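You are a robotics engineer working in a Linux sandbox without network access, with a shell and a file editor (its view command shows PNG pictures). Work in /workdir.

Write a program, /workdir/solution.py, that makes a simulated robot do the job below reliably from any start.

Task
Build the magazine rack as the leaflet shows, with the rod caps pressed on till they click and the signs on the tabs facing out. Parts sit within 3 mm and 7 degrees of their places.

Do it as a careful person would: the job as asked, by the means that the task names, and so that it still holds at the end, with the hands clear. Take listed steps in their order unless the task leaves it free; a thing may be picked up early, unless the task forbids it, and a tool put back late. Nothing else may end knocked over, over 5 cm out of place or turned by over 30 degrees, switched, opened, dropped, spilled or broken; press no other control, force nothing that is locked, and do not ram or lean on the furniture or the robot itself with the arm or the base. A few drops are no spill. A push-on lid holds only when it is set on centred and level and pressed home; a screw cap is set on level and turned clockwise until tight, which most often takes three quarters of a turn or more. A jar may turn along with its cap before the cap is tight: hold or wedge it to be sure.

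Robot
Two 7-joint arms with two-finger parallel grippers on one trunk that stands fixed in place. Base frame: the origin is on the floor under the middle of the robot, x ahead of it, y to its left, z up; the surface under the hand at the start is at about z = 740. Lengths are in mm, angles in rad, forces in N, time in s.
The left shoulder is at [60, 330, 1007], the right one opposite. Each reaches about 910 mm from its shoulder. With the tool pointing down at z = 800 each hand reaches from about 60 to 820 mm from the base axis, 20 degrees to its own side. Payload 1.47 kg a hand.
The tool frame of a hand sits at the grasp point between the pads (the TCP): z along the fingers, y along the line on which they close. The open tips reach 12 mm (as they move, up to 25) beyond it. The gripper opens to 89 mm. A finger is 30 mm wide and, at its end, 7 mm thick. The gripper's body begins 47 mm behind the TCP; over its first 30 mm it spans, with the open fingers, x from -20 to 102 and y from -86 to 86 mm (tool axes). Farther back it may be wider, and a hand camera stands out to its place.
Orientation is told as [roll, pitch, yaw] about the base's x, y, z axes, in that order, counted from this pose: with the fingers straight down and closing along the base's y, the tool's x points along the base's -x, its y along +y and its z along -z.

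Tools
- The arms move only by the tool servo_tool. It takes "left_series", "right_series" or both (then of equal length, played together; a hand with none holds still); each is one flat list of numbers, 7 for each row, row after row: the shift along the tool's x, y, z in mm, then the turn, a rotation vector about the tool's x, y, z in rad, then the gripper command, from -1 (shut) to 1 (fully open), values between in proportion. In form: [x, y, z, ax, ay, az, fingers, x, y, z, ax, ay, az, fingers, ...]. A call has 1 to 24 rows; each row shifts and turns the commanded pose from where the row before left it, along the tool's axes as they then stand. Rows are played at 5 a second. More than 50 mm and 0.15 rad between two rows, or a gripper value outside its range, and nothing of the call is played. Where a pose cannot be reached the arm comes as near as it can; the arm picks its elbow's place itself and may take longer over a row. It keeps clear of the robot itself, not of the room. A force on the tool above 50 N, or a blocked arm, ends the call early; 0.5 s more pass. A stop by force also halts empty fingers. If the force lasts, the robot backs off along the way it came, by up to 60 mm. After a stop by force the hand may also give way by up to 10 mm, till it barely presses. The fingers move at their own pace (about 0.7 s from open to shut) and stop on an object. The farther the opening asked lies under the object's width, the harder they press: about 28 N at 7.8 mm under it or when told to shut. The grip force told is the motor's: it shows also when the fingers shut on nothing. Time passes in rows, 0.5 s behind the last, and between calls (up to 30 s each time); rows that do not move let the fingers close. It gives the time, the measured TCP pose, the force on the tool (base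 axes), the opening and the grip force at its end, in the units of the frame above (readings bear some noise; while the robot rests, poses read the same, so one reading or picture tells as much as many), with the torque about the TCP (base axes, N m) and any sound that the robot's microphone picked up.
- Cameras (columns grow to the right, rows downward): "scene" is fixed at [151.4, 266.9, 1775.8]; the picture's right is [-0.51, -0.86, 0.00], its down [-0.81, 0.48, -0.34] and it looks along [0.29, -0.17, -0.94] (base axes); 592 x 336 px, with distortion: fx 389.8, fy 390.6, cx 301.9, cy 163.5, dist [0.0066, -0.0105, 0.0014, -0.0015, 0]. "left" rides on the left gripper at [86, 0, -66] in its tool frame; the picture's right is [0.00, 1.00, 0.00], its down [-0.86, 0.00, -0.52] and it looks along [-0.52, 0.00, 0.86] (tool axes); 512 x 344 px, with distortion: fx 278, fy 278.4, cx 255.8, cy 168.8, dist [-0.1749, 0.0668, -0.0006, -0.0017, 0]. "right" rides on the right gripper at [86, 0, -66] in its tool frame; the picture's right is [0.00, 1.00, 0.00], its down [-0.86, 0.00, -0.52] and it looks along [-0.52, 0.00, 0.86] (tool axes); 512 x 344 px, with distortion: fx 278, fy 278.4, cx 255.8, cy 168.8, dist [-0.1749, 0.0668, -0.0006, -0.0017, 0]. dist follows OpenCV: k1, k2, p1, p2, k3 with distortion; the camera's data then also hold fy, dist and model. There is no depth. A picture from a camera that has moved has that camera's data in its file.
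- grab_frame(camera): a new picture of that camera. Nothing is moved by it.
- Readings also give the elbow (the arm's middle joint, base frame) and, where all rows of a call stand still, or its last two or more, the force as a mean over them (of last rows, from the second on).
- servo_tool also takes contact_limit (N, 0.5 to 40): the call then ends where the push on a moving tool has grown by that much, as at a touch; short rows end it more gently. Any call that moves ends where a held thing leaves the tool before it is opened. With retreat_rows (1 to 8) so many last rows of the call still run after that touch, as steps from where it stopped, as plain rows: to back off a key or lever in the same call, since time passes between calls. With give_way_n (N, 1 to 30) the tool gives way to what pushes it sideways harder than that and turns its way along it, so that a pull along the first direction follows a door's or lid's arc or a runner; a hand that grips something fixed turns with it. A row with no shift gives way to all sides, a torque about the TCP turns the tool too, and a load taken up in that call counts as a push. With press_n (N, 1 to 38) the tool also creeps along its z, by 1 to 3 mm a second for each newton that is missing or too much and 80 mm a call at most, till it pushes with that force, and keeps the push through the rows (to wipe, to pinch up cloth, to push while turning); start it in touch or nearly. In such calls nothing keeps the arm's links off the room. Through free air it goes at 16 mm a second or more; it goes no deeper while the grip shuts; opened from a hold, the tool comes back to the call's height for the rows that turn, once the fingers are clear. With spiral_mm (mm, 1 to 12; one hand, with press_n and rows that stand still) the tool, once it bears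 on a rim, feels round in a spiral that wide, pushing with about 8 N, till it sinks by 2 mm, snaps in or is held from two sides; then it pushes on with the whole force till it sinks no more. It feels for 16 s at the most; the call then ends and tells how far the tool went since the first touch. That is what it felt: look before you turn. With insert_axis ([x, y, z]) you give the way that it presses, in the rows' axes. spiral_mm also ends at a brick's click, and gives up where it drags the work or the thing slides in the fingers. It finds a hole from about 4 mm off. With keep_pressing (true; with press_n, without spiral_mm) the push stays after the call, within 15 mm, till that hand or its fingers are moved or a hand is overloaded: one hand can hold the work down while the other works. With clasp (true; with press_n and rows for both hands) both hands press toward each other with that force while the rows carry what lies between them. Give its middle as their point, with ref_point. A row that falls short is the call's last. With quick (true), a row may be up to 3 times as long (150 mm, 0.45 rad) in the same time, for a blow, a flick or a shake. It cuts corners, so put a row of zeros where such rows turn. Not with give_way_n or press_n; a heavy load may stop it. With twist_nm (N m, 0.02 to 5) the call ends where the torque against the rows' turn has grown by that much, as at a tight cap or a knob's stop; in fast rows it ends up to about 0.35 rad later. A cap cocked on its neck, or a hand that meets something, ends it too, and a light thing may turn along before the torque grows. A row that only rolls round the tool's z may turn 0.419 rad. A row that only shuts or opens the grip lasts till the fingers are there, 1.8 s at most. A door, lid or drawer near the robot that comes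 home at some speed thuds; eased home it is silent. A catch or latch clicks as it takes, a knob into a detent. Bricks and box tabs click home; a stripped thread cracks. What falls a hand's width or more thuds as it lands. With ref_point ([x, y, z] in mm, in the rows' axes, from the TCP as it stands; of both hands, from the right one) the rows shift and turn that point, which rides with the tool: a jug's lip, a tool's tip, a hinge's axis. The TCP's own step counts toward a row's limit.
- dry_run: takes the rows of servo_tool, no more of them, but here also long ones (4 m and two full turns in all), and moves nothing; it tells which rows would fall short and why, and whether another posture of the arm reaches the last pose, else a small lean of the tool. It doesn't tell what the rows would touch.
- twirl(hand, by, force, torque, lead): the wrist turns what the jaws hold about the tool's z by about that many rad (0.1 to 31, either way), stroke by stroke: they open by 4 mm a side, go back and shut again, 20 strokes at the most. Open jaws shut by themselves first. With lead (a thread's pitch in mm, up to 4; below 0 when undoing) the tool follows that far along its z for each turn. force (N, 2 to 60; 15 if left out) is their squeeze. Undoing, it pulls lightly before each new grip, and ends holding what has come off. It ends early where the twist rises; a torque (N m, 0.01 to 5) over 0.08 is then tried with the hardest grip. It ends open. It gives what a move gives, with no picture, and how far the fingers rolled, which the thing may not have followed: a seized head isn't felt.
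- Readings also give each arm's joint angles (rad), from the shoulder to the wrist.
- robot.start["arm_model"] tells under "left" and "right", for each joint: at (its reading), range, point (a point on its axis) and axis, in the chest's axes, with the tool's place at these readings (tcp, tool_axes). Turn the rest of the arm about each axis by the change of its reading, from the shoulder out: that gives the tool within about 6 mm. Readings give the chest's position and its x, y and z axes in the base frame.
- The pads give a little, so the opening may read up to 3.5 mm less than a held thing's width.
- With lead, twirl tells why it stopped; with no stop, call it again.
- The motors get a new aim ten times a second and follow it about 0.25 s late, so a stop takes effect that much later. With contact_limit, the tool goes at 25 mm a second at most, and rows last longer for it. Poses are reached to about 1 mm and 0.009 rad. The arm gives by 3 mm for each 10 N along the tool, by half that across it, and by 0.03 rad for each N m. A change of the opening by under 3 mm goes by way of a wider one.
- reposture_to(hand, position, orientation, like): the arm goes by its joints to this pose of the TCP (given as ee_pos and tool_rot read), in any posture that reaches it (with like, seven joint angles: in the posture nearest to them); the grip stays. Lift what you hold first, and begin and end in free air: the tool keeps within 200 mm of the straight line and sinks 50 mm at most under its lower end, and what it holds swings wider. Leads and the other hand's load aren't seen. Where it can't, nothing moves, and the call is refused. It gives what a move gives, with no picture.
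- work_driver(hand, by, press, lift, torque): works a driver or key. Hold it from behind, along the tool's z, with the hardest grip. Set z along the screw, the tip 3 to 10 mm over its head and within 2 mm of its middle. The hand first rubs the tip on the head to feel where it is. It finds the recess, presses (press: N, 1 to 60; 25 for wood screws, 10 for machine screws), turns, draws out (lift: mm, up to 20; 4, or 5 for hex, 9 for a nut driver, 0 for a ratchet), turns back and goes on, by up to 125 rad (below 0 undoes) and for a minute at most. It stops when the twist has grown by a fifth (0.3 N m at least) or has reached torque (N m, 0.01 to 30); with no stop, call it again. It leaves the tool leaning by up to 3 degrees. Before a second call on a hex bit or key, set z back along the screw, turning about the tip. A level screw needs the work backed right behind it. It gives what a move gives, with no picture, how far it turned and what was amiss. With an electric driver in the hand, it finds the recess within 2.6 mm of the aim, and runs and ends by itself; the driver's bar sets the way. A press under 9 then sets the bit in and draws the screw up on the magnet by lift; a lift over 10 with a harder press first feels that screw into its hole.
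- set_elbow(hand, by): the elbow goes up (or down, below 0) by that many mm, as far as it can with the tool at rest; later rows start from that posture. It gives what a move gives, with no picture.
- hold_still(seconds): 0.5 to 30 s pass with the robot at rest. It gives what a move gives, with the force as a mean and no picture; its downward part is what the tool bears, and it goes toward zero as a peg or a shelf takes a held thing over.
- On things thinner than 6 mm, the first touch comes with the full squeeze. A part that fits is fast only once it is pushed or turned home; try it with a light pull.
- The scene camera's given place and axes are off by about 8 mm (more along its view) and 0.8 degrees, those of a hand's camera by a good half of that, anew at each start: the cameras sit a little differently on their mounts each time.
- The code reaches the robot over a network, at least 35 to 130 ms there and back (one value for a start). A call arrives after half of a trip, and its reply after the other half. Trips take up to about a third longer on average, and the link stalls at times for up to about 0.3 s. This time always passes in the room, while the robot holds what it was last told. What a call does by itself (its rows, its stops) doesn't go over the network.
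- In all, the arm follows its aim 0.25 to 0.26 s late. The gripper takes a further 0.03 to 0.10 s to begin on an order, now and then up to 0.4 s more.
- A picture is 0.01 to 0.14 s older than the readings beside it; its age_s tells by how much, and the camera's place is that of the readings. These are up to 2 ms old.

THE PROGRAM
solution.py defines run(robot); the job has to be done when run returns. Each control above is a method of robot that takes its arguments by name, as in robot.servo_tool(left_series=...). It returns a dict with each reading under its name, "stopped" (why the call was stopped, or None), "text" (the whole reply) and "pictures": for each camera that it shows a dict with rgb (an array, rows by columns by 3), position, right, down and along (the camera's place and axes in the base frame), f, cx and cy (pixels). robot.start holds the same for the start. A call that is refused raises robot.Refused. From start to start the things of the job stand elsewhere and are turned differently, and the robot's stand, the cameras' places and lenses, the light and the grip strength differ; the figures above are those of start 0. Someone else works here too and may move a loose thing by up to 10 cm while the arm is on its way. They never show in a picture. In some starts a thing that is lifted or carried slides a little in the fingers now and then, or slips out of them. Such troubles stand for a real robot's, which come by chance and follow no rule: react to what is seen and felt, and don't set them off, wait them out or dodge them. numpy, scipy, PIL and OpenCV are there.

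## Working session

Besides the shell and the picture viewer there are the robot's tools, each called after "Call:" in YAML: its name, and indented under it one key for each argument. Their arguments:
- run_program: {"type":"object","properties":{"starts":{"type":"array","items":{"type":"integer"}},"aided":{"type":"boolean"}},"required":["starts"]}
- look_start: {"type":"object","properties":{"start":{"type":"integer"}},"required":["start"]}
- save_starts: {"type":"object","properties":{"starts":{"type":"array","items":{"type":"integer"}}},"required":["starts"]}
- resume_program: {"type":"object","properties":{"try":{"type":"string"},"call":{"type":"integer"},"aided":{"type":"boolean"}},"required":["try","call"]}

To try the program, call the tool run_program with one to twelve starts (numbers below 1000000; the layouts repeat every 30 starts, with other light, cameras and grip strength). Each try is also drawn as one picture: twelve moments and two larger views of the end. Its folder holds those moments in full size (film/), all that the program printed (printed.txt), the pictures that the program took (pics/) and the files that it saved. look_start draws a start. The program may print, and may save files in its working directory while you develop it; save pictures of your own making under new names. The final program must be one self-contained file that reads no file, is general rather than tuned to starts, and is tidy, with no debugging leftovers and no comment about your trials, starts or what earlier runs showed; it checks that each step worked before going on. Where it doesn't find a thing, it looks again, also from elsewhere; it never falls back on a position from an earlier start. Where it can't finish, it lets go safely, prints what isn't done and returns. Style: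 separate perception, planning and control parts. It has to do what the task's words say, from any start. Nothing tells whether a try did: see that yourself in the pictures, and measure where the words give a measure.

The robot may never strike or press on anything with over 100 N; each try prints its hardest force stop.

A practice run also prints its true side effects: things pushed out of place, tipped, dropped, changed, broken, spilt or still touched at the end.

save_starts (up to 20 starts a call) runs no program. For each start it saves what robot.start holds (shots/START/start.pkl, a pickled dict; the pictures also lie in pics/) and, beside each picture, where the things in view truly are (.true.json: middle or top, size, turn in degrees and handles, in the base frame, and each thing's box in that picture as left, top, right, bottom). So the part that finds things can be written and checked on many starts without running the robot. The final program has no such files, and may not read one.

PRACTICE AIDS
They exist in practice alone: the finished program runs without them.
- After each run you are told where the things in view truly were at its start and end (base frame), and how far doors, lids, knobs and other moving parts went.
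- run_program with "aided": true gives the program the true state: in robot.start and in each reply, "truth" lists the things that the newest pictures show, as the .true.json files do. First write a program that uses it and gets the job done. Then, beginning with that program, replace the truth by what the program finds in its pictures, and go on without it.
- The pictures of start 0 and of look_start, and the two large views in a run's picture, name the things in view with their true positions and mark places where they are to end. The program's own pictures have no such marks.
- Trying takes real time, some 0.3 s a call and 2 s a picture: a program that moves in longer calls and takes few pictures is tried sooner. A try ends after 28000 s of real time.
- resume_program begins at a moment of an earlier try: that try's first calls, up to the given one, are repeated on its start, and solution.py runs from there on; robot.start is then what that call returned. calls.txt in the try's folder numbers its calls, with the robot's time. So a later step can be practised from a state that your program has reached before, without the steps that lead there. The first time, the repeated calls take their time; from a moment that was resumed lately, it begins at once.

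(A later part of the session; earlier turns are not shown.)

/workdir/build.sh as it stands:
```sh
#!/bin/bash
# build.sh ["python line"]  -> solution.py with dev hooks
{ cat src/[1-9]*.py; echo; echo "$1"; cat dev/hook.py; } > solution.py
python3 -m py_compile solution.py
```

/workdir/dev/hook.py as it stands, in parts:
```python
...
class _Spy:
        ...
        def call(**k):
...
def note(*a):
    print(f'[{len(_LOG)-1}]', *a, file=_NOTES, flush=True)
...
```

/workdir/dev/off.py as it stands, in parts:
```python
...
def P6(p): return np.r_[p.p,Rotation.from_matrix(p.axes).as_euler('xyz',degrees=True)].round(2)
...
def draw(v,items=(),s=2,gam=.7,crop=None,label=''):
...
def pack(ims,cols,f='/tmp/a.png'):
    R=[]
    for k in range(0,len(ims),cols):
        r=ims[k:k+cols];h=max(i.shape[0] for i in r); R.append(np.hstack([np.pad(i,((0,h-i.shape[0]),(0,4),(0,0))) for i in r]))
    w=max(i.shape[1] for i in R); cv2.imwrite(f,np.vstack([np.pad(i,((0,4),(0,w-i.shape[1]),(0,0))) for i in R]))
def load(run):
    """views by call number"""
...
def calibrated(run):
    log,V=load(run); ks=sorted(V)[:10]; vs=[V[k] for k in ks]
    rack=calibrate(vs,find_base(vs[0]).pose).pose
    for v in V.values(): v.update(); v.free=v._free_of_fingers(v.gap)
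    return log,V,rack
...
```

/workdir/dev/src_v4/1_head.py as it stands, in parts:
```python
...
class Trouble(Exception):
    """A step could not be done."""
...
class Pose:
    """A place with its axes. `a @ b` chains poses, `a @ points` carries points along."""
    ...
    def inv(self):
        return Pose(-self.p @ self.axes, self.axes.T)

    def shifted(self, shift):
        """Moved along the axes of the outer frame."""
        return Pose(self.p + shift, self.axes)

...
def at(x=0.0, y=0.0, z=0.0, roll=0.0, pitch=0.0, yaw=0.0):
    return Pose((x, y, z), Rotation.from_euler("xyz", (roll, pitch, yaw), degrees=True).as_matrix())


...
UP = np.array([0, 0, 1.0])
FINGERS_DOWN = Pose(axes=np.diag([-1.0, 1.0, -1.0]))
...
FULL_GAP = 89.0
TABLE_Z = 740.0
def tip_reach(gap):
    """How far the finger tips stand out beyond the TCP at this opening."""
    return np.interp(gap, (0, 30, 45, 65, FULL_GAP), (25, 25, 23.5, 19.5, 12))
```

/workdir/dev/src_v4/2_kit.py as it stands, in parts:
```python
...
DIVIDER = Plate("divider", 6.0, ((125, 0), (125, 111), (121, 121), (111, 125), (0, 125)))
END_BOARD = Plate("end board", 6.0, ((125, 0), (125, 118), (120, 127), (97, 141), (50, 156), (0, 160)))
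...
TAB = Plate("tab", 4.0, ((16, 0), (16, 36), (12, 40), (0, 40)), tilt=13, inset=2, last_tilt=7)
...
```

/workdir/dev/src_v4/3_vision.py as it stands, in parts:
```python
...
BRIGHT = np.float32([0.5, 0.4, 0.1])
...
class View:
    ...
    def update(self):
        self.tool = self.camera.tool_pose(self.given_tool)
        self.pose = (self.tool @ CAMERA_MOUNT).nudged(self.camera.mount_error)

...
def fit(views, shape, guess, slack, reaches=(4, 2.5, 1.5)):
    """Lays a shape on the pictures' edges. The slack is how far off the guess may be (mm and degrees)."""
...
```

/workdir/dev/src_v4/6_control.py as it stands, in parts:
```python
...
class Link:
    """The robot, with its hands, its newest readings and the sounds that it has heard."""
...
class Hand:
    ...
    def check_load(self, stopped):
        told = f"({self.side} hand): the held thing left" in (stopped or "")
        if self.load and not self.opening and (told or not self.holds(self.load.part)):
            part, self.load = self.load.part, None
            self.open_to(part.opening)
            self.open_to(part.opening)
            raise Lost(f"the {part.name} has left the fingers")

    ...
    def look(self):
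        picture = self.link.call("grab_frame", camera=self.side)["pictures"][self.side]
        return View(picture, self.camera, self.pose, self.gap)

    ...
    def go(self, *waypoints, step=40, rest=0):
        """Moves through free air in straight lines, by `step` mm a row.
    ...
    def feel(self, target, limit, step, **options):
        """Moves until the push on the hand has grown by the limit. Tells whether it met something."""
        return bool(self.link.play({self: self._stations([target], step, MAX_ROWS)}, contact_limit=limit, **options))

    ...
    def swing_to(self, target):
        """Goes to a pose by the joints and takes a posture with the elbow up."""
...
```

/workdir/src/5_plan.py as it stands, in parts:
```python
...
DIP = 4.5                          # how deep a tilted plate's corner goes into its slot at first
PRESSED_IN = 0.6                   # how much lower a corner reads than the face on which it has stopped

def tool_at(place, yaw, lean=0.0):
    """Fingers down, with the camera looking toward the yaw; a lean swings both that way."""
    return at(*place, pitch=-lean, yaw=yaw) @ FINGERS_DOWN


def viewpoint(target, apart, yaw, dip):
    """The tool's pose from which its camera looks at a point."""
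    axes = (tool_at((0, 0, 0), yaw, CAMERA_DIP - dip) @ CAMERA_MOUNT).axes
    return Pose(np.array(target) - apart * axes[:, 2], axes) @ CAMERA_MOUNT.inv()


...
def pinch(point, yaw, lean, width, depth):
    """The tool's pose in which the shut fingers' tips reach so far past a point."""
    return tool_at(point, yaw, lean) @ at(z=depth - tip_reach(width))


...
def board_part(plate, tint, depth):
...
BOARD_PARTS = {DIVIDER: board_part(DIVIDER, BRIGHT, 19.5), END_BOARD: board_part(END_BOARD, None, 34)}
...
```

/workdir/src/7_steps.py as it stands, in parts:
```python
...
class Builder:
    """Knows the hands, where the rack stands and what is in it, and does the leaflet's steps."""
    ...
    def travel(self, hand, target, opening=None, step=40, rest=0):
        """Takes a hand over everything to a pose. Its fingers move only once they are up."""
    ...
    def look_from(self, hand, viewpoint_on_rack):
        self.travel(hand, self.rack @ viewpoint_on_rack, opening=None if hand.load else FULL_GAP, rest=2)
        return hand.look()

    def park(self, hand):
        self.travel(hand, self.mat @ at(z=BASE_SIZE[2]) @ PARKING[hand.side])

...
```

```bash
cd /workdir && sed -n '/===== end board 1/,$p' runs/027_start21/notes.txt | cut -c1-150 | grep -v cand | head -50; diff <(cat dev/src_v4/[567]*.py) <(cat src/[567]*.py) | head -120
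```

```text
[114] ===== end board 1
[124] close end board [ -1.04 210.57 -19.69   0.     0.     0.01] 0.81
[128] grip 0 5.8 [-0.15 -0.36  0.15  0.1  -0.02  0.04]
[132] base [-0.05 -0.19  0.01] 1.0
[132]    carried [ 0.88 -0.19 -1.06  0.28 -0.08  0.01] 0.74 [ 0.89 -0.18 -1.07  0.28 -0.08  0.01] 0.74
[132] held [ 0.88 -0.19 -1.06  0.28 -0.08  0.01] 0.74
[137] peck 0.0 True [-120.94   -0.03   -1.12] [0.1, -0.6, -1.3]
[139] peck 0.1 True [-121.06    0.84   -1.16] [0.1, -0.1, -0.3]
[141] peck -0.6 True [-121.39    0.55   -1.22] [0.4, 0.6, -0.7]
[143] peck -0.8 True [-119.85   -0.32   -2.92] [0.3, -0.3, -1.0]
[144] wall True 1.69 [-0.4, 0.1, -0.1]
[145] level [ 3.58 -1.84 -0.32 -0.19 -0.88  0.03] [0.2, 0.5, 2.6] [0.0, 0.05, 0.02]
[148] base [-0.11 -0.16  0.01] 1.0
[148]    carried [-2.24 -0.14 -0.2   0.19  0.75  0.04] 0.68 [-2.26 -0.14 -0.18  0.18  0.77  0.04] 0.67
[148] held [-2.24 -0.14 -0.2   0.19  0.75  0.04] 0.68
[153] peck 0.0 True [-121.37    0.5    -1.24] [-0.5, 0.1, -1.2]
[155] peck -0.3 True [-120.55   -1.37   -0.48] [-0.2, 0.3, -0.4]
[157] peck -0.2 True [-121.69   -0.08   -1.06] [0.1, 0.3, -0.7]
[159] peck -0.3 True [-120.4    -0.68   -1.19] [0.2, 0.3, -0.6]
[161] peck 1.1 True [-121.      0.37   -1.49] [-0.3, 0.2, -1.4]
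[163] peck 1.5 True [-120.88    1.25   -2.6 ] [-0.1, 0.3, -1.4]
[165] peck 2.1 True [-120.69    1.8    -2.63] [-0.4, 0.0, -1.9]
[167] peck -2.1 True [-120.25   -2.6    -2.48] [0.6, -0.4, 0.7]
[170] base [-0.02 -0.15  0.01] 1.0
[170]    carried [-2.12 -0.1  -0.04  0.07  1.03  0.05] 0.75 [-2.14 -0.11 -0.02  0.07  1.05  0.05] 0.74
[170] held [-2.12 -0.1  -0.04  0.07  1.03  0.05] 0.75
[175] peck 0.0 True [-120.75   -0.32   -1.4 ] [-1.1, -0.4, -0.6]
[177] peck 0.4 True [-121.61    0.38   -1.18] [0.1, 1.3, -1.1]
[179] peck -0.6 True [-119.69    0.08   -0.95] [0.2, -0.5, -1.4]
[181] peck -1.1 True [-121.32   -1.43   -0.95] [-0.1, 0.5, -0.2]
[183] peck 1.2 True [-121.49    1.48   -1.15] [0.2, 0.4, -1.4]
[185] peck -0.7 True [-121.6    -0.23   -1.72] [-0.4, 0.6, -1.6]
[187] peck 1.1 True [-121.98    1.33   -2.23] [0.5, -0.4, -1.5]
[189] peck -1.5 False [-121.92   -1.69   -2.45] [1.1, 0.4, 2.0]
[190] wall True 1.33 [2.1, -0.3, 0.6]
[191] level [ 2.8  -1.43  0.52  0.27 -1.39  0.16] [0.8, 0.0, 1.2] [0.0, 0.11, -0.02]
[194] base [-0.03 -0.17  0.01] 1.0
[194]    carried [-3.4  -0.11 -0.77  0.13  1.23 -0.01] 0.76 [-3.42 -0.1  -0.77  0.13  1.25  0.  ] 0.75
[194] held [-3.4  -0.11 -0.77  0.13  1.23 -0.01] 0.76
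[199] peck 0.0 True [-123.09   -0.14   -0.63] [-0.8, 0.6, -1.9]
[201] peck 0.3 True [-121.51    0.11   -1.39] [0.4, -0.8, -0.8]
[203] peck 0.9 True [-120.81    0.74   -2.59] [0.3, 0.4, -0.5]
[205] peck -1.0 True [-122.61   -0.47   -3.49] [0.1, -0.3, -1.8]
[206] wall True 1.15 [-0.1, -0.3, 0.5]
[207] level [ 3.44 -1.39 -0.56 -0.02 -1.19 -0.03] [0.3, -0.1, 0.4] [-0.02, 0.01, 0.02]
[207] Stopped at: end board 1, since the end board does not go into its slot.
44c44,45
<     width: float                   # between the fingers
---
>     depth: float                   # how far down over it the fingers come
>     width: float                   # between them
46,47c47,49
<     slides: np.ndarray             # the shifts that it may make between the pads
<     play: tuple                    # the slack for fitting it there
---
>     slides: np.ndarray = None      # the shifts that it may make between the pads,
>     turns: tuple = (0,)            # its turns there,
>     play: tuple = None             # and the slack for fitting it there
57c59
< def board_part(plate, tint):
---
> def board_part(plate, tint, depth):
61,62c63,65
<                 grasp=pinch((0, 0, plate.height), 180, 0, plate.thickness, 19.5), width=plate.thickness, opening=22,
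<                 slides=grid(span(15, 1.5), [0], span(15, 1.5)), play=(2, 0.3, 2, 0.2, 1, 0.1))
---
>                 grasp=pinch((0, 0, plate.height), 180, 0, plate.thickness, depth),
>                 depth=depth, width=plate.thickness, opening=22,
>                 slides=grid(span(15, 1.5), [0], span(21, 1.5)), turns=span(12, 0.75), play=(2, 0.3, 2, 0.2, 1, 0.1))
71,72c74,75
<                 grasp=pinch((0, -18.5, 0), 90, 25, 22, 9), width=22, opening=40,
<                 slides=DOWNWARD, play=(0.1, 0.1, 1.5, 2, 0, 1))
---
>                 grasp=pinch((0, -18.5, 0), 90, 25, 22, 9), depth=20, width=22, opening=40,
>                 slides=DOWNWARD, turns=span(12, 0.75), play=(0.1, 0.1, 1.5, 2, 0, 1))
80,81c83,84
<                 grasp=pinch((0, 16.5, 0), 270, 8, 22, 3.8), width=22, opening=40,
<                 slides=DOWNWARD, play=(0.5, 1.5, 1.5, 2, 0, 1), colour=red, middle=np.array([0, 11.0, 0]), height=11)
---
>                 grasp=pinch((0, 16.5, 0), 270, 8, 22, 3.8), depth=20, width=22, opening=40,
>                 slides=DOWNWARD, play=(0.5, 1.5, 1.5, 0.5, 0, 1), colour=red, middle=np.array([0, 11.0, 0]), height=11)
90,91c93
<                 grasp=pinch((0, 6, TAB.height), -90, 13, TAB.length, 22), width=TAB.length, opening=48,
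<                 slides=DOWNWARD, play=(0.7, 1.5, 2, 2.5, 0.7, 0.7),
---
>                 grasp=pinch((0, 6, TAB.height), -90, 13, TAB.length, 22), depth=20, width=TAB.length, opening=48,
100c102,104
< BOARD_PARTS = {DIVIDER: board_part(DIVIDER, BRIGHT), END_BOARD: board_part(END_BOARD, None)}
---
> # The end boards stand between the dividers and keep the knuckles from coming down farther over these.
> BOARD_PARTS = {DIVIDER: board_part(DIVIDER, BRIGHT, 19.5), END_BOARD: board_part(END_BOARD, None, 34)}
> FIRM_DEPTH, SHALLOW_DEPTH = 34.0, 16.5
142a147,152
> def clear_of_rack(part, pose):
>     """Whether a rod or a cap is out of the boards and off the rods."""
>     tip = pose @ (0, ROD_LENGTH if part is ROD_PART else 0, 0)
>     return tip[2] > HOLE_Z + 10 or not rod_place(1).p[1] < tip[1] < rod_place(1).p[1] + ROD_LENGTH + 3
> 
> 
421c431
<             above = (place @ part.grasp).shifted(55 * UP)
---
>             above = (place @ part.grasp).shifted((part.depth + 35) * UP)
439c449
<         hand.close_in(grasp.shifted(28 * UP), UP, (12,))
---
>         hand.close_in(grasp.shifted((part.depth + 8) * UP), UP, (12,))
469c479
<         hand.go(hand.aim.shifted(35 * UP), step=10)
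---
>         hand.go(hand.aim.shifted(48 * UP), step=10)
531a542,552
>     def grip_afresh(self, hand, plate, place):
>         """Stands a board that hangs low in the fingers on the base and grips it deeper."""
>         hand.go(hand.bringing(place @ at(z=10)))
>         if hand.feel(hand.bringing(place @ at(z=-8)), limit=4, step=1.5):
>             hand.open_to(plate.thickness + 4, rest=4)
>             hand.feel(place @ pinch((0, 0, plate.height), 180, 0, plate.thickness, FIRM_DEPTH), limit=6, step=4)
>             hand.open_to(0)
>             hand.load.held = squared_by_pads(hand.load.part, hand.pose.inv() @ place)
>             note('afresh', P6(hand.load.part.grasp @ hand.load.held), hand.gap)
>         hand.go(hand.aim.shifted(25 * UP), step=10)
> 
540a562,563
>             if plate.height - (hand.load.held.inv() @ (0, 0, tip_reach(0)))[2] < SHALLOW_DEPTH:
>                 self.grip_afresh(hand, plate, slot @ at(y=-10))
665a689,690
>         before = cap_place(rod) @ at(y=45)
>         hand.go(hand.bringing(before), step=10, rest=2)
667,669c692
<             hand.go(hand.bringing(cap_place(rod) @ at(y=45)), step=10, rest=2)
<             clicked = self.measure_load(hand, hand.look()) and self.press_cap(rod)
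<             if clicked:
---
>             if self.measure_load(hand, hand.look()) and self.press_cap(rod):
671,672c694
<             backer.go(rod @ ROD_PART.grasp, step=3)
<             if clicked:
---
>                 backer.go(rod @ ROD_PART.grasp, step=3)
675a698,699
>             hand.go(hand.bringing(before), step=10, rest=2)
>             backer.go(rod @ ROD_PART.grasp, step=3)
679c703
<         """Tells whether the cap clicked."""
---
>         """Presses the cap on, and rocks it if it is home but askew. Tells whether it clicked."""
687c711
<             if "snap" in self.link.sounds or outward @ hand.reading("wrist_force") > 15:
---
>             if "snap" in self.link.sounds or outward @ hand.reading("wrist_force") > 8:
689a714,718
>         pressed = hand.aim @ hand.load.held @ at(y=CAP_BORE_DEPTH / 2)
>         for roll in (-4, 4, -8, 8, 0):
>             if "snap" not in self.link.sounds:
>                 self.link.together({hand: hand.bringing(pressed @ at(roll=roll) @ at(y=-CAP_BORE_DEPTH / 2))}, 4)
>                 note('rock', roll, hand.reading('wrist_force'), self.link.sounds)
727a757,766
>     def rod_offset(self, end, from_left, from_right):
>         """How far a rod lies from its place; None if its head or its cap is not to be seen."""
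>         rod = self.rack @ rod_place(end) @ at(z=-0.7)
>         head = find_along([from_right], HEAD_END, rod, 16)
>         cap = find_along([from_left], CAP_END, cap_place(rod), 16)
>         note('  rod', end, P6(rod.inv() @ head.pose)[:3], round(head.quality, 2), P6(cap_place(rod).inv() @ cap.pose)[:3], round(cap.quality, 2))
>         if min(head.quality, cap.quality) < FAIR_FIT or abs(cap_place(head.pose).step_to(cap.pose)[1]) > 3:
>             return None
```

```bash
cd /workdir && cat > /tmp/x.py <<'E'
FROM=('027_start28',160,'end board 1')
def EXTRA(self):
    self.left.look(); self.right.look()
    self.right.go(self.rack @ viewpoint((-100,-84,20),230,60,35), rest=2); self.right.look()
    self.right.go(self.rack @ viewpoint((-110,-84,20),200,10,40), rest=2); self.right.look()
    self.stand_clear=lambda:None
E
./build.sh "$(cat /tmp/x.py)"
```

```text
(no output)
```

Call:
resume_program:
  try: "027_start28"
  call: 160

```text
start 28: the program ran to its end; ended at 240 s after 6 calls; force stops 0; side effects: rack end2 is still touched; picture: runs/028_start28/film.png
truly, at the start (base frame, mm): end board middle [465.0, 367.0, 829.0], turned -90.0 degrees; divider middle [465.0, 415.0, 811.0], turned -90.0 degrees; divider middle [465.0, 319.0, 811.0], turned -90.0 degrees; divider middle [465.0, 223.0, 811.0], turned -90.0 degrees; end board middle [465.0, 271.0, 829.0], turned -90.0 degrees; tie rod middle [516.0, -205.0, 767.0], turned 0.0 degrees; tie rod middle [586.0, -205.0, 767.0], turned 0.0 degrees; season tab middle [355.0, -231.0, 769.0], turned -90.0 degrees; season tab middle [355.0, -105.0, 769.0], turned -90.0 degrees; season tab middle [355.0, -294.0, 769.0], turned -90.0 degrees; season tab middle [355.0, -168.0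, 769.0], turned -90.0 degrees; rod cap middle [440.0, -159.0, 760.0], turned -90.0 degrees; rod cap middle [440.0, -239.0, 760.0], turned -90.0 degrees; rack base middle [465.0, 60.0, 759.0], turned -90.0 degrees; rack project board middle [465.0, 60.0, 754.0], turned -90.0 degrees; rack leaflet middle [825.0, 102.0, 873.0], turned -74.0 degrees
truly, at the end (base frame, mm): end board middle [465.0, 367.0, 829.0], turned -90.0 degrees; divider middle [477.0, 18.0, 821.0], turned -90.0 degrees; divider middle [477.0, 60.0, 821.0], turned -90.0 degrees; divider middle [477.0, 102.0, 821.0], turned -90.0 degrees; end board middle [478.0, -25.0, 857.0], turned -90.0 degrees; tie rod middle [516.0, -205.0, 767.0], turned 0.0 degrees; tie rod middle [586.0, -205.0, 767.0], turned 0.0 degrees; season tab middle [355.0, -231.0, 769.0], turned -90.0 degrees; season tab middle [355.0, -105.0, 769.0], turned -90.0 degrees; season tab middle [355.0, -294.0, 769.0], turned -90.0 degrees; season tab middle [355.0, -168.0, 769.0], turned -90.0 degrees; rod cap middle [440.0, -159.0, 760.0], turned -90.0 degrees; rod cap middle [440.0, -239.0, 760.0], turned -90.0 degrees; rack base middle [465.0, 60.0, 759.0], turned -90.0 degrees; rack project board middle [465.0, 60.0, 754.0], turned -90.0 degrees; rack leaflet middle [825.0, 102.0, 873.0], turned -74.0 degrees
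The rack is built.
```

```bash
cd /workdir && cat > /tmp/v.py <<'E'
exec(open('dev/off.py').read())
log,V,rack=calibrated('028_start28')
ks=sorted(V)[-4:]; print(ks, P6(rack))
rd={}
for n,k,r in log:
    if not isinstance(r,str): rd.update(r)
tool=at(*rd['left_ee_pos'],*np.degrees(rd['left_tool_rot']))@FINGERS_DOWN
part=BOARD_PARTS[END_BOARD]
g=tool@part.grasp.inv()
f=fit([V[k] for k in ks[1:]],part.carried,g,(3,3,3,3,3,3),reaches=(8,4,2.5,1.5))
print(P6(g.inv()@f.pose),f.quality)
pack([draw(V[k],[(part.carried,g)] if k!=ks[0] else [],s=1.5) for k in ks],2)
E
python3 /tmp/v.py
```

```text
[161, 162, 164, 166] [464.71  60.24 768.88   0.01   0.     0.08]
[-4.71 -0.79 -6.14 -0.32  2.8   0.31] 0.6515679442508711
```

View /tmp/a.png

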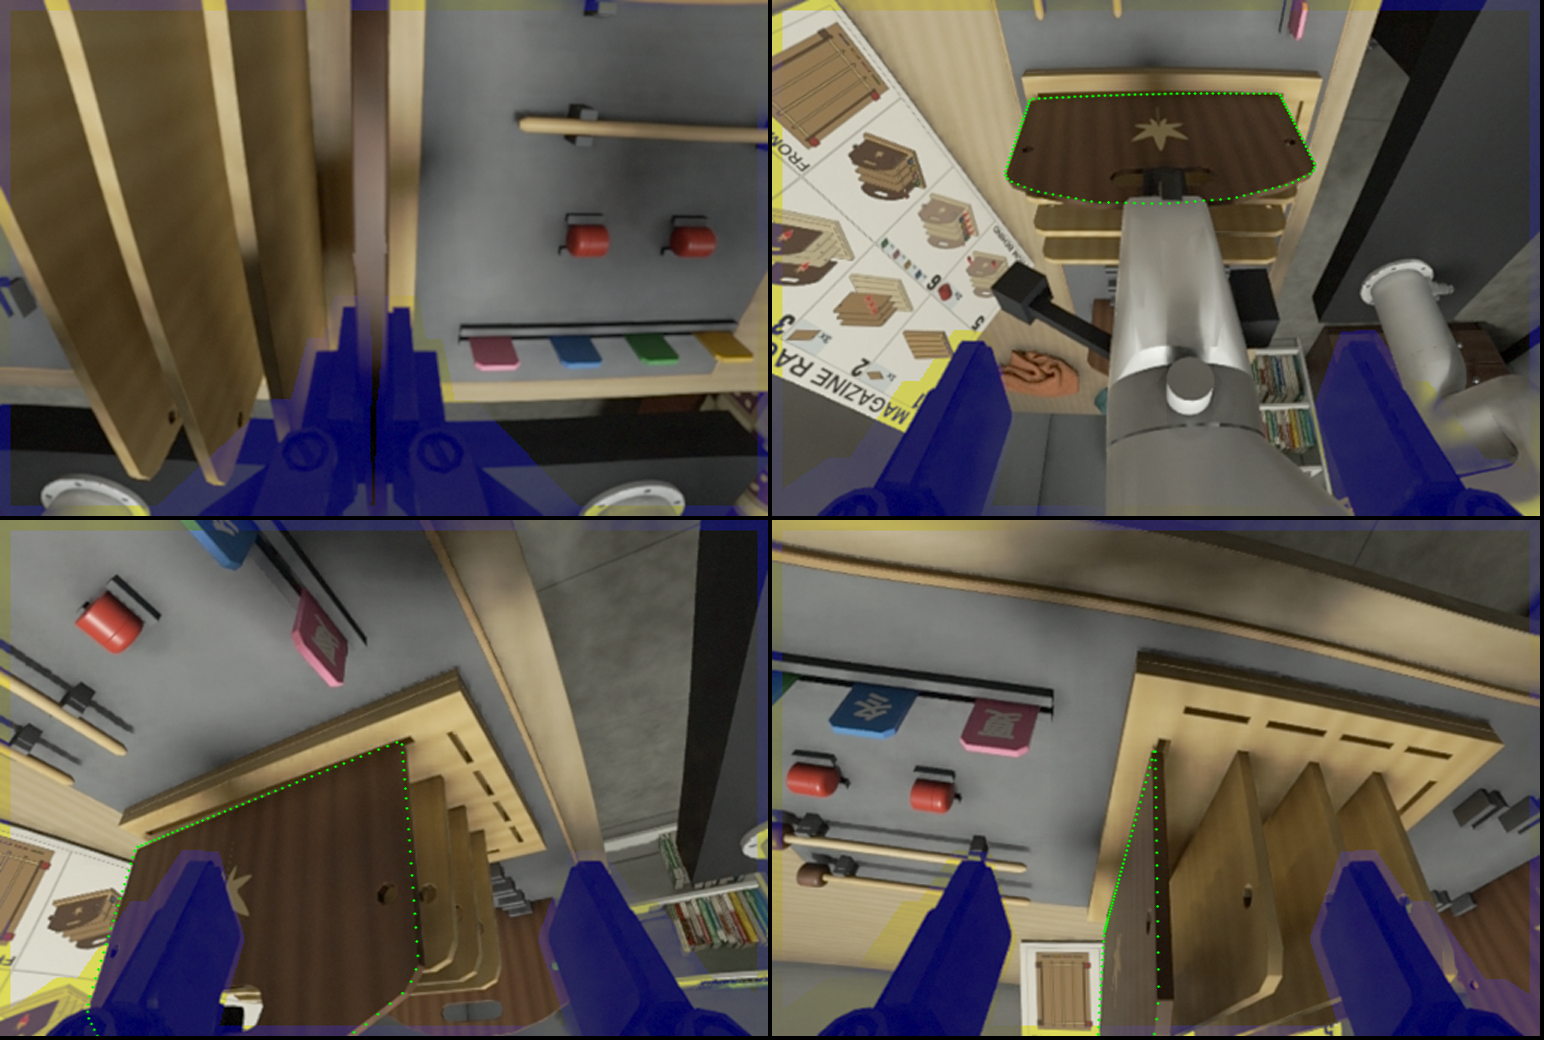

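```bash
cd /workdir && grep -h afresh runs/027_*/notes.txt; python3 - <<'E'
f='src/5_plan.py'; s=open(f).read()
s=s.replace('''    depth: float                   # how far down over it the fingers come
    width: float                   # between them
''','''    width: float                   # between the fingers
''')
s=s.replace('def board_part(plate, tint, depth):','def board_part(plate, tint):')
s=s.replace('''grasp=pinch((0, 0, plate.height), 180, 0, plate.thickness, depth),
                depth=depth, width=plate.thickness, opening=22,
''','''grasp=pinch((0, 0, plate.height), 180, 0, plate.thickness, BOARD_DEPTH), width=plate.thickness, opening=22,
''')
s=s.replace('depth=20, ','')
s=s.replace('''# The end boards stand between the dividers and keep the knuckles from coming down farther over these.
BOARD_PARTS = {DIVIDER: board_part(DIVIDER, BRIGHT, 19.5), END_BOARD: board_part(END_BOARD, None, 34)}
FIRM_DEPTH, SHALLOW_DEPTH = 34.0, 16.5
''','''BOARD_PARTS = {DIVIDER: board_part(DIVIDER, BRIGHT), END_BOARD: board_part(END_BOARD, None)}
''')
s=s.replace('''PRESSED_IN = 0.6 ''','''BOARD_DEPTH = 19.5                 # how far the fingers reach down over a board: to the end boards' handle holes
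SHALLOW_DEPTH = 16.0               # with less than this, a board is gripped afresh
PRESSED_IN = 0.6 ''')
open(f,'w').write(s)
f='src/7_steps.py'; s=open(f).read()
s=s.replace('(part.depth + 35) * UP','55 * UP').replace('(part.depth + 8) * UP','28 * UP').replace('shifted(48 * UP)','shifted(35 * UP)')
s=s.replace("hand.feel(place @ pinch((0, 0, plate.height), 180, 0, plate.thickness, FIRM_DEPTH), limit=6, step=4)","hand.feel(place @ hand.load.part.grasp, limit=6, step=4)")
s=s.replace('grips it deeper."""','grips it again."""')
open(f,'w').write(s)
E
grep -n "depth" src/*.py; cat > /tmp/x.py <<'E'
FROM=('024_start22',335,'green tab')
def EXTRA(self):
    L,R=self.left,self.right
    self.park(L); self.park(R)
    for sign in (1,-1):
        g=self.rack@tool_at((0,-280,215),270,45)@at(z=-tip_reach(32))
        L.opening=32; self.travel(L,g,rest=2)
        # tab in the giver's tool frame: z up = -x tool, normal = -z tool
        tab=g@Pose((14-15.5,0,tip_reach(32)-2.5),np.array([[0,sign,0],[0,0,-sign],[-1,0,0]]).T)
        assert np.linalg.det(tab.axes)>0
        t=tab@pinch((0,6,TAB.height),-90,13,32,18)
        note(sign,P6(self.rack.inv()@t@FINGERS_DOWN))
        R.opening=48
        R.go(R.aim.shifted(80*UP))
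        R.swing_to(t@at(z=-110))
        for back in (60,30,15,0):
            try: R.go(t@at(z=-back),step=10,rest=2)
            except Trouble as e: note(e)
            note(back,P6(t.inv()@R.pose),P6(g.inv()@L.pose))
        R.look(); L.look()
        R.go(t@at(z=-110))
    self.stand_clear=lambda:None
E
./build.sh "$(cat /tmp/x.py)"
```

```text
[120] afresh [-0.26  0.   13.68 -0.   -0.24  0.  ] 5.9
src/3_vision.py:62:        depth = np.maximum(local[..., 2], 1e-3)
src/3_vision.py:63:        x, y = np.clip(local[..., 0] / depth, -2, 2), np.clip(local[..., 1] / depth, -2, 2)
src/5_plan.py:33:def pinch(point, yaw, lean, width, depth):
src/5_plan.py:35:    return tool_at(point, yaw, lean) @ at(z=depth - tip_reach(width))
```

Call:
resume_program:
  try: "024_start22"
  call: 335

```text
start 22: the program ran to its end; ended at 518 s after 3 calls; force stops 0; side effects: none; picture: runs/029_start22/film.png
truly, at the start (base frame, mm): end board middle [415.0, 417.0, 829.0], turned -90.0 degrees; divider middle [415.0, 465.0, 811.0], turned -90.0 degrees; divider middle [415.0, 369.0, 811.0], turned -90.0 degrees; divider middle [415.0, 273.0, 811.0], turned -90.0 degrees; end board middle [415.0, 321.0, 829.0], turned -90.0 degrees; tie rod middle [466.0, -155.0, 767.0], turned 0.0 degrees; tie rod middle [536.0, -155.0, 767.0], turned 0.0 degrees; season tab middle [305.0, -181.0, 769.0], turned -90.0 degrees; season tab middle [305.0, -55.0, 769.0], turned -90.0 degrees; season tab middle [305.0, -244.0, 769.0], turned -90.0 degrees; season tab middle [305.0, -118.0, 769.0], turned -90.0 degrees; rod cap middle [390.0, -109.0, 760.0], turned -90.0 degrees; rod cap middle [390.0, -189.0, 760.0], turned -90.0 degrees; rack base middle [415.0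, 110.0, 759.0], turned -90.0 degrees; rack project board middle [415.0, 110.0, 754.0], turned -90.0 degrees; rack leaflet middle [737.0, 204.0, 873.0], turned -87.0 degrees
truly, at the end (base frame, mm): end board middle [428.0, 193.0, 839.0], turned -92.0 degrees; divider middle [425.0, 72.0, 821.0], turned -92.0 degrees; divider middle [426.0, 114.0, 821.0], turned -92.0 degrees; divider middle [427.0, 153.0, 822.0], turned -92.0 degrees; end board middle [424.0, 31.0, 839.0], turned -92.0 degrees; tie rod middle [465.0, -155.0, 767.0], turned 0.0 degrees; tie rod middle [350.0, -74.0, 767.0], turned -166.0 degrees; season tab middle [305.0, -181.0, 769.0], turned -90.0 degrees; season tab middle [305.0, -55.0, 769.0], turned -90.0 degrees; season tab middle [305.0, -244.0, 769.0], turned -90.0 degrees; season tab middle [305.0, -118.0, 769.0], turned -90.0 degrees; rod cap middle [319.0, 215.0, 780.0], turned -6.0 degrees; rod cap middle [390.0, -189.0, 760.0], turned -84.0 degrees; rack base middle [414.0, 115.0, 759.0], turned -92.0 degrees; rack project board middle [415.0, 110.0, 754.0], turned -90.0 degrees; rack leaflet middle [737.0, 204.0, 873.0], turned -87.0 degrees
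Stopped at: extra, since the left hand did not get through: out of reach.
Not done: extra
The right hand is not clear, since the right hand did not get through: out of reach
```

```bash
cd /workdir && cut -c1-260 runs/029_start22/trace.txt | tail -5; sed -i "s/FROM=('024_start22',335,'green tab')/FROM=('024_start22',25,'divider 1')/" /tmp/x.py && ./build.sh "$(cat /tmp/x.py)"
```

```text
336 servo  t516.0 l n1 [416.0, 339.9, 1076.2] [ -0.2   0.  180. ] F[0.3, 0.6, -0.3] T[0.05, 0.0, 0.01] g88.8 e1292
337 servo  t516.8 l n1 [416.0, 339.8, 1076.1] [ -0.2   0.  180. ] F[-0.5, 0.5, 0.1] T[-0.02, -0.01, 0.0] g88.8 e1292
338 servo  t517.6 r n1 [414.7, -462.2, 1056.0] [-0.3  0.1 89.5] F[-0.4, 0.3, -0.5] T[-0.03, -0.01, 0.03] g88.2 e1299
```

Call:
resume_program:
  try: "024_start22"
  call: 25

```text
start 22: the program ran to its end; ended at 79 s after 22 calls; force stops 0; side effects: none; picture: runs/030_start22/film.png
truly, at the start (base frame, mm): end board middle [415.0, 417.0, 829.0], turned -90.0 degrees; divider middle [415.0, 465.0, 811.0], turned -90.0 degrees; divider middle [415.0, 369.0, 811.0], turned -90.0 degrees; divider middle [415.0, 273.0, 811.0], turned -90.0 degrees; end board middle [415.0, 321.0, 829.0], turned -90.0 degrees; tie rod middle [466.0, -155.0, 767.0], turned 0.0 degrees; tie rod middle [536.0, -155.0, 767.0], turned 0.0 degrees; season tab middle [305.0, -181.0, 769.0], turned -90.0 degrees; season tab middle [305.0, -55.0, 769.0], turned -90.0 degrees; season tab middle [305.0, -244.0, 769.0], turned -90.0 degrees; season tab middle [305.0, -118.0, 769.0], turned -90.0 degrees; rod cap middle [390.0, -109.0, 760.0], turned -90.0 degrees; rod cap middle [390.0, -189.0, 760.0], turned -90.0 degrees; rack base middle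 [415.0, 110.0, 759.0], turned -90.0 degrees; rack project board middle [415.0, 110.0, 754.0], turned -90.0 degrees; rack leaflet middle [737.0, 204.0, 873.0], turned -87.0 degrees
truly, at the end (base frame, mm): end board middle [415.0, 417.0, 829.0], turned -90.0 degrees; divider middle [415.0, 465.0, 811.0], turned -90.0 degrees; divider middle [415.0, 369.0, 811.0], turned -90.0 degrees; divider middle [415.0, 273.0, 811.0], turned -90.0 degrees; end board middle [415.0, 321.0, 829.0], turned -90.0 degrees; tie rod middle [466.0, -155.0, 767.0], turned 0.0 degrees; tie rod middle [536.0, -155.0, 767.0], turned 0.0 degrees; season tab middle [305.0, -181.0, 769.0], turned -90.0 degrees; season tab middle [305.0, -55.0, 769.0], turned -90.0 degrees; season tab middle [305.0, -244.0, 769.0], turned -90.0 degrees; season tab middle [305.0, -118.0, 769.0], turned -90.0 degrees; rod cap middle [390.0, -109.0, 760.0], turned -90.0 degrees; rod cap middle [390.0, -189.0, 760.0], turned -90.0 degrees; rack base middle [415.0, 110.0, 759.0], turned -90.0 degrees; rack project board middle [415.0, 110.0, 754.0], turned -90.0 degrees
The rack is built.
```

```bash
cd /workdir && cat runs/030_start22/notes.txt; cut -c1-300 runs/030_start22/trace.txt | grep -v "^2[67]" | tail -22; cat > /tmp/v.py <<'E'
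exec(open('dev/off.py').read())
log,V,rack=calibrated('030_start22')
ks=sorted(V)[-4:]
pack([draw(V[k],[],s=1,label=k) for k in ks],2)
E
python3 /tmp/v.py
```

```text
[25] ===== extra
[28] 1 [   0.   -306.94  256.12    0.     32.    -90.  ]
[31] 60 [ -0.15  -0.52 -59.83   0.11  -0.2   -0.01] [ 0.75 -0.04 -0.8  -0.03  0.19  0.2 ]
[32] 30 [ -0.3   -0.12 -29.38   0.11  -0.2   -0.01] [ 0.75 -0.04 -0.8  -0.03  0.19  0.2 ]
[33] 15 [ -0.05  -0.32 -15.07   0.05  -0.2    0.09] [ 0.82 -0.04 -0.87 -0.03  0.19  0.2 ]
[34] 0 [ 0.41 -0.12  0.42  0.11 -0.2  -0.01] [ 0.75 -0.04 -0.8  -0.03  0.19  0.2 ]
[38] -1 [   0.   -317.59  245.47    0.    -58.     90.  ]
[41] 60 [  1.58  -0.29 -59.72   0.15   0.31  -0.23] [ 0.04  0.46 -0.66  0.08  0.19  0.2 ]
[42] 30 [  0.3    0.01 -29.74  -0.04   0.19  -0.17] [ 0.04  0.46 -0.66 -0.03  0.19  0.2 ]
[43] 15 [  0.28   0.32 -15.37   0.02   0.19  -0.17] [ 0.04  0.46 -0.66  0.08  0.19  0.2 ]
[44] 0 [-0.1   0.02 -0.04 -0.14 -0.21 -0.02] [ 0.11  0.46 -0.73  0.08  0.19  0.2 ]
28 servo  t51.2 l n16 [414.5, -151.6, 1001.5] [  0.1 -44.8 -90.2] F[0.0, -0.8, -0.7] T[-0.01, 0.0, -0.01] g31.7 e1293
29 servo  t52.4 r n2 [415.0, -289.3, 1138.3] [-0.3  0.1 89.8] F[0.1, -0.7, -0.6] T[0.0, -0.01, 0.0] g47.8 e1295
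30 repos  t56.9 r n0 [415.2, -255.4, 1118.2] [  0.1  32.2 -89.8] F[-0.3, 0.4, -0.8] T[0.0, -0.01, -0.01] g47.8 e1292
31 servo  t59.2 r n8 [414.2, -228.6, 1075.6] [ -0.1  31.8 -90. ] F[0.3, -0.5, -0.1] T[0.03, -0.02, -0.02] g47.8 e1294
32 servo  t60.9 r n5 [414.6, -212.6, 1049.7] [ -0.1  31.8 -90. ] F[-0.6, 0.8, -0.5] T[0.01, -0.01, -0.02] g47.8 e1296
33 servo  t62.3 r n4 [414.4, -204.8, 1037.7] [ -0.1  31.8 -90.1] F[-0.9, -0.5, 0.2] T[0.0, -0.01, 0.01] g47.8 e1294
34 servo  t63.7 r n4 [414.6, -196.2, 1024.8] [ -0.1  31.8 -90. ] F[0.5, 0.3, -0.1] T[0.01, 0.0, 0.0] g47.8 e1295
35 grab_ {'camera': 'right'}
36 grab_ {'camera': 'left'}
37 servo  t65.2 r n3 [413.3, -254.7, 1118.1] [  0.1  32.3 -90.3] F[0.6, 0.4, 0.1] T[-0.04, 0.02, -0.02] g47.8 e1295
38 servo  t66.5 l n3 [415.3, -151.7, 1001.8] [  0.1 -44.8 -90.3] F[0.4, 0.2, 0.1] T[-0.01, 0.02, 0.02] g31.7 e1296
39 servo  t67.5 r n2 [413.6, -254.1, 1197.5] [  0.1  32.2 -90.2] F[0.4, -0.1, 0.1] T[0.0, -0.01, 0.0] g47.8 e1296
40 repos  t71.3 r n0 [414.5, -300.3, 1072.7] [  0.  -58.2  89.8] F[0.1, -0.6, -0.1] T[-0.02, 0.06, -0.01] g47.8 e1302
41 servo  t73.3 r n7 [415.0, -258.9, 1044.6] [ -0.5 -57.7  90.4] F[0.0, 0.0, -0.1] T[0.01, 0.02, 0.0] g47.8 e1299
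42 servo  t75.0 r n5 [414.7, -232.8, 1029.8] [ -0.2 -57.8  90.3] F[-0.6, -0.7, 0.0] T[0.0, 0.01, 0.04] g47.8 e1298
43 servo  t76.4 r n4 [414.4, -220.6, 1022.2] [ -0.3 -57.8  90.3] F[0.3, -0.1, 0.1] T[0.01, -0.02, 0.0] g47.8 e1299
44 servo  t77.9 r n4 [414.7, -207.4, 1014.4] [  0.1 -58.2  90. ] F[0.3, 0.1, 0.1] T[0.03, -0.02, 0.0] g47.8 e1299
45 grab_ {'camera': 'right'}
46 grab_ {'camera': 'left'}
47 servo  t79.4 r n3 [415.3, -302.8, 1072.3] [  0.2 -58.1  89.8] F[0.5, -0.1, 0.8] T[0.01, -0.01, -0.01] g47.8 e1299
```

View /tmp/a.png

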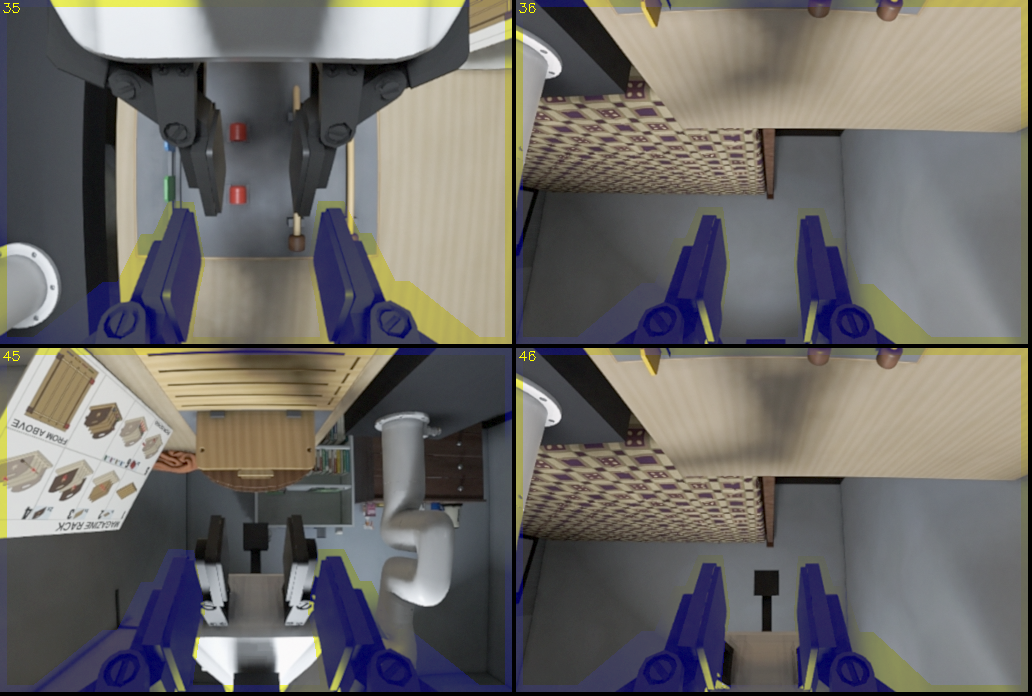

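```bash
cd /workdir && cat >> dev/hook.py <<'E'
if 'DROP' in globals():
    import random as _random
    _play = Link.play; _D = {}
    def _dplay(self, moves, **o):
        if not _D:
            r = _random.Random(str(self.robot.start['left_ee_pos']) + str(self.robot.start['pictures']['left']['position']) + str(DROP.get('seed', 0)))
            _D.update(nth=r.choice(DROP['nth']), rows=r.randint(*DROP['rows']), loads=[]); note('DROP PLAN', _D)
        for hand, stations in moves.items():
            if hand.load and not hand.opening and _D['rows'] >= 0 and any(k in hand.load.part.name for k in DROP['parts']):
                if hand.load not in _D['loads']: _D['loads'].append(hand.load)
                if len(_D['loads']) - 1 == _D['nth']:
                    k = _D['rows']; _D['rows'] -= len(stations)
                    if k < len(stations):
                        _play(self, {hand: stations[:k + 1]}, **o)
                        note('DROP', hand.load.part.name, P6(hand.load_pose))
                        g = 2 * (hand.load.part.width + 6) / FULL_GAP - 1
                        self.call('servo_tool', **{hand.side + '_series': [0, 0, 0, 0, 0, 0, g] * 3})
                        hand.check_load(f'({hand.side} hand): the held thing left')
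        return _play(self, moves, **o)
    Link.play = _dplay
E
cat > /tmp/x.py <<'E'
ONLY=('base','divider','end board')
DROP=dict(parts=('divider','end board'),nth=range(5),rows=(3,34))
def _co(self, step):
    try: return step()
    except Lost as e:
        note('LOST',e)
        self.right.go(self.right.aim.shifted(20*UP), tool_at((450,-600,TABLE_Z+340),90))
        for y in range(420,-301,-120): self.look_from(self.left, viewpoint((-10,y,0),400,180,80))
        raise Trouble('surveyed')
Builder.carry_out=_co
E
./build.sh "$(cat /tmp/x.py)"
```

```text
(no output)
```

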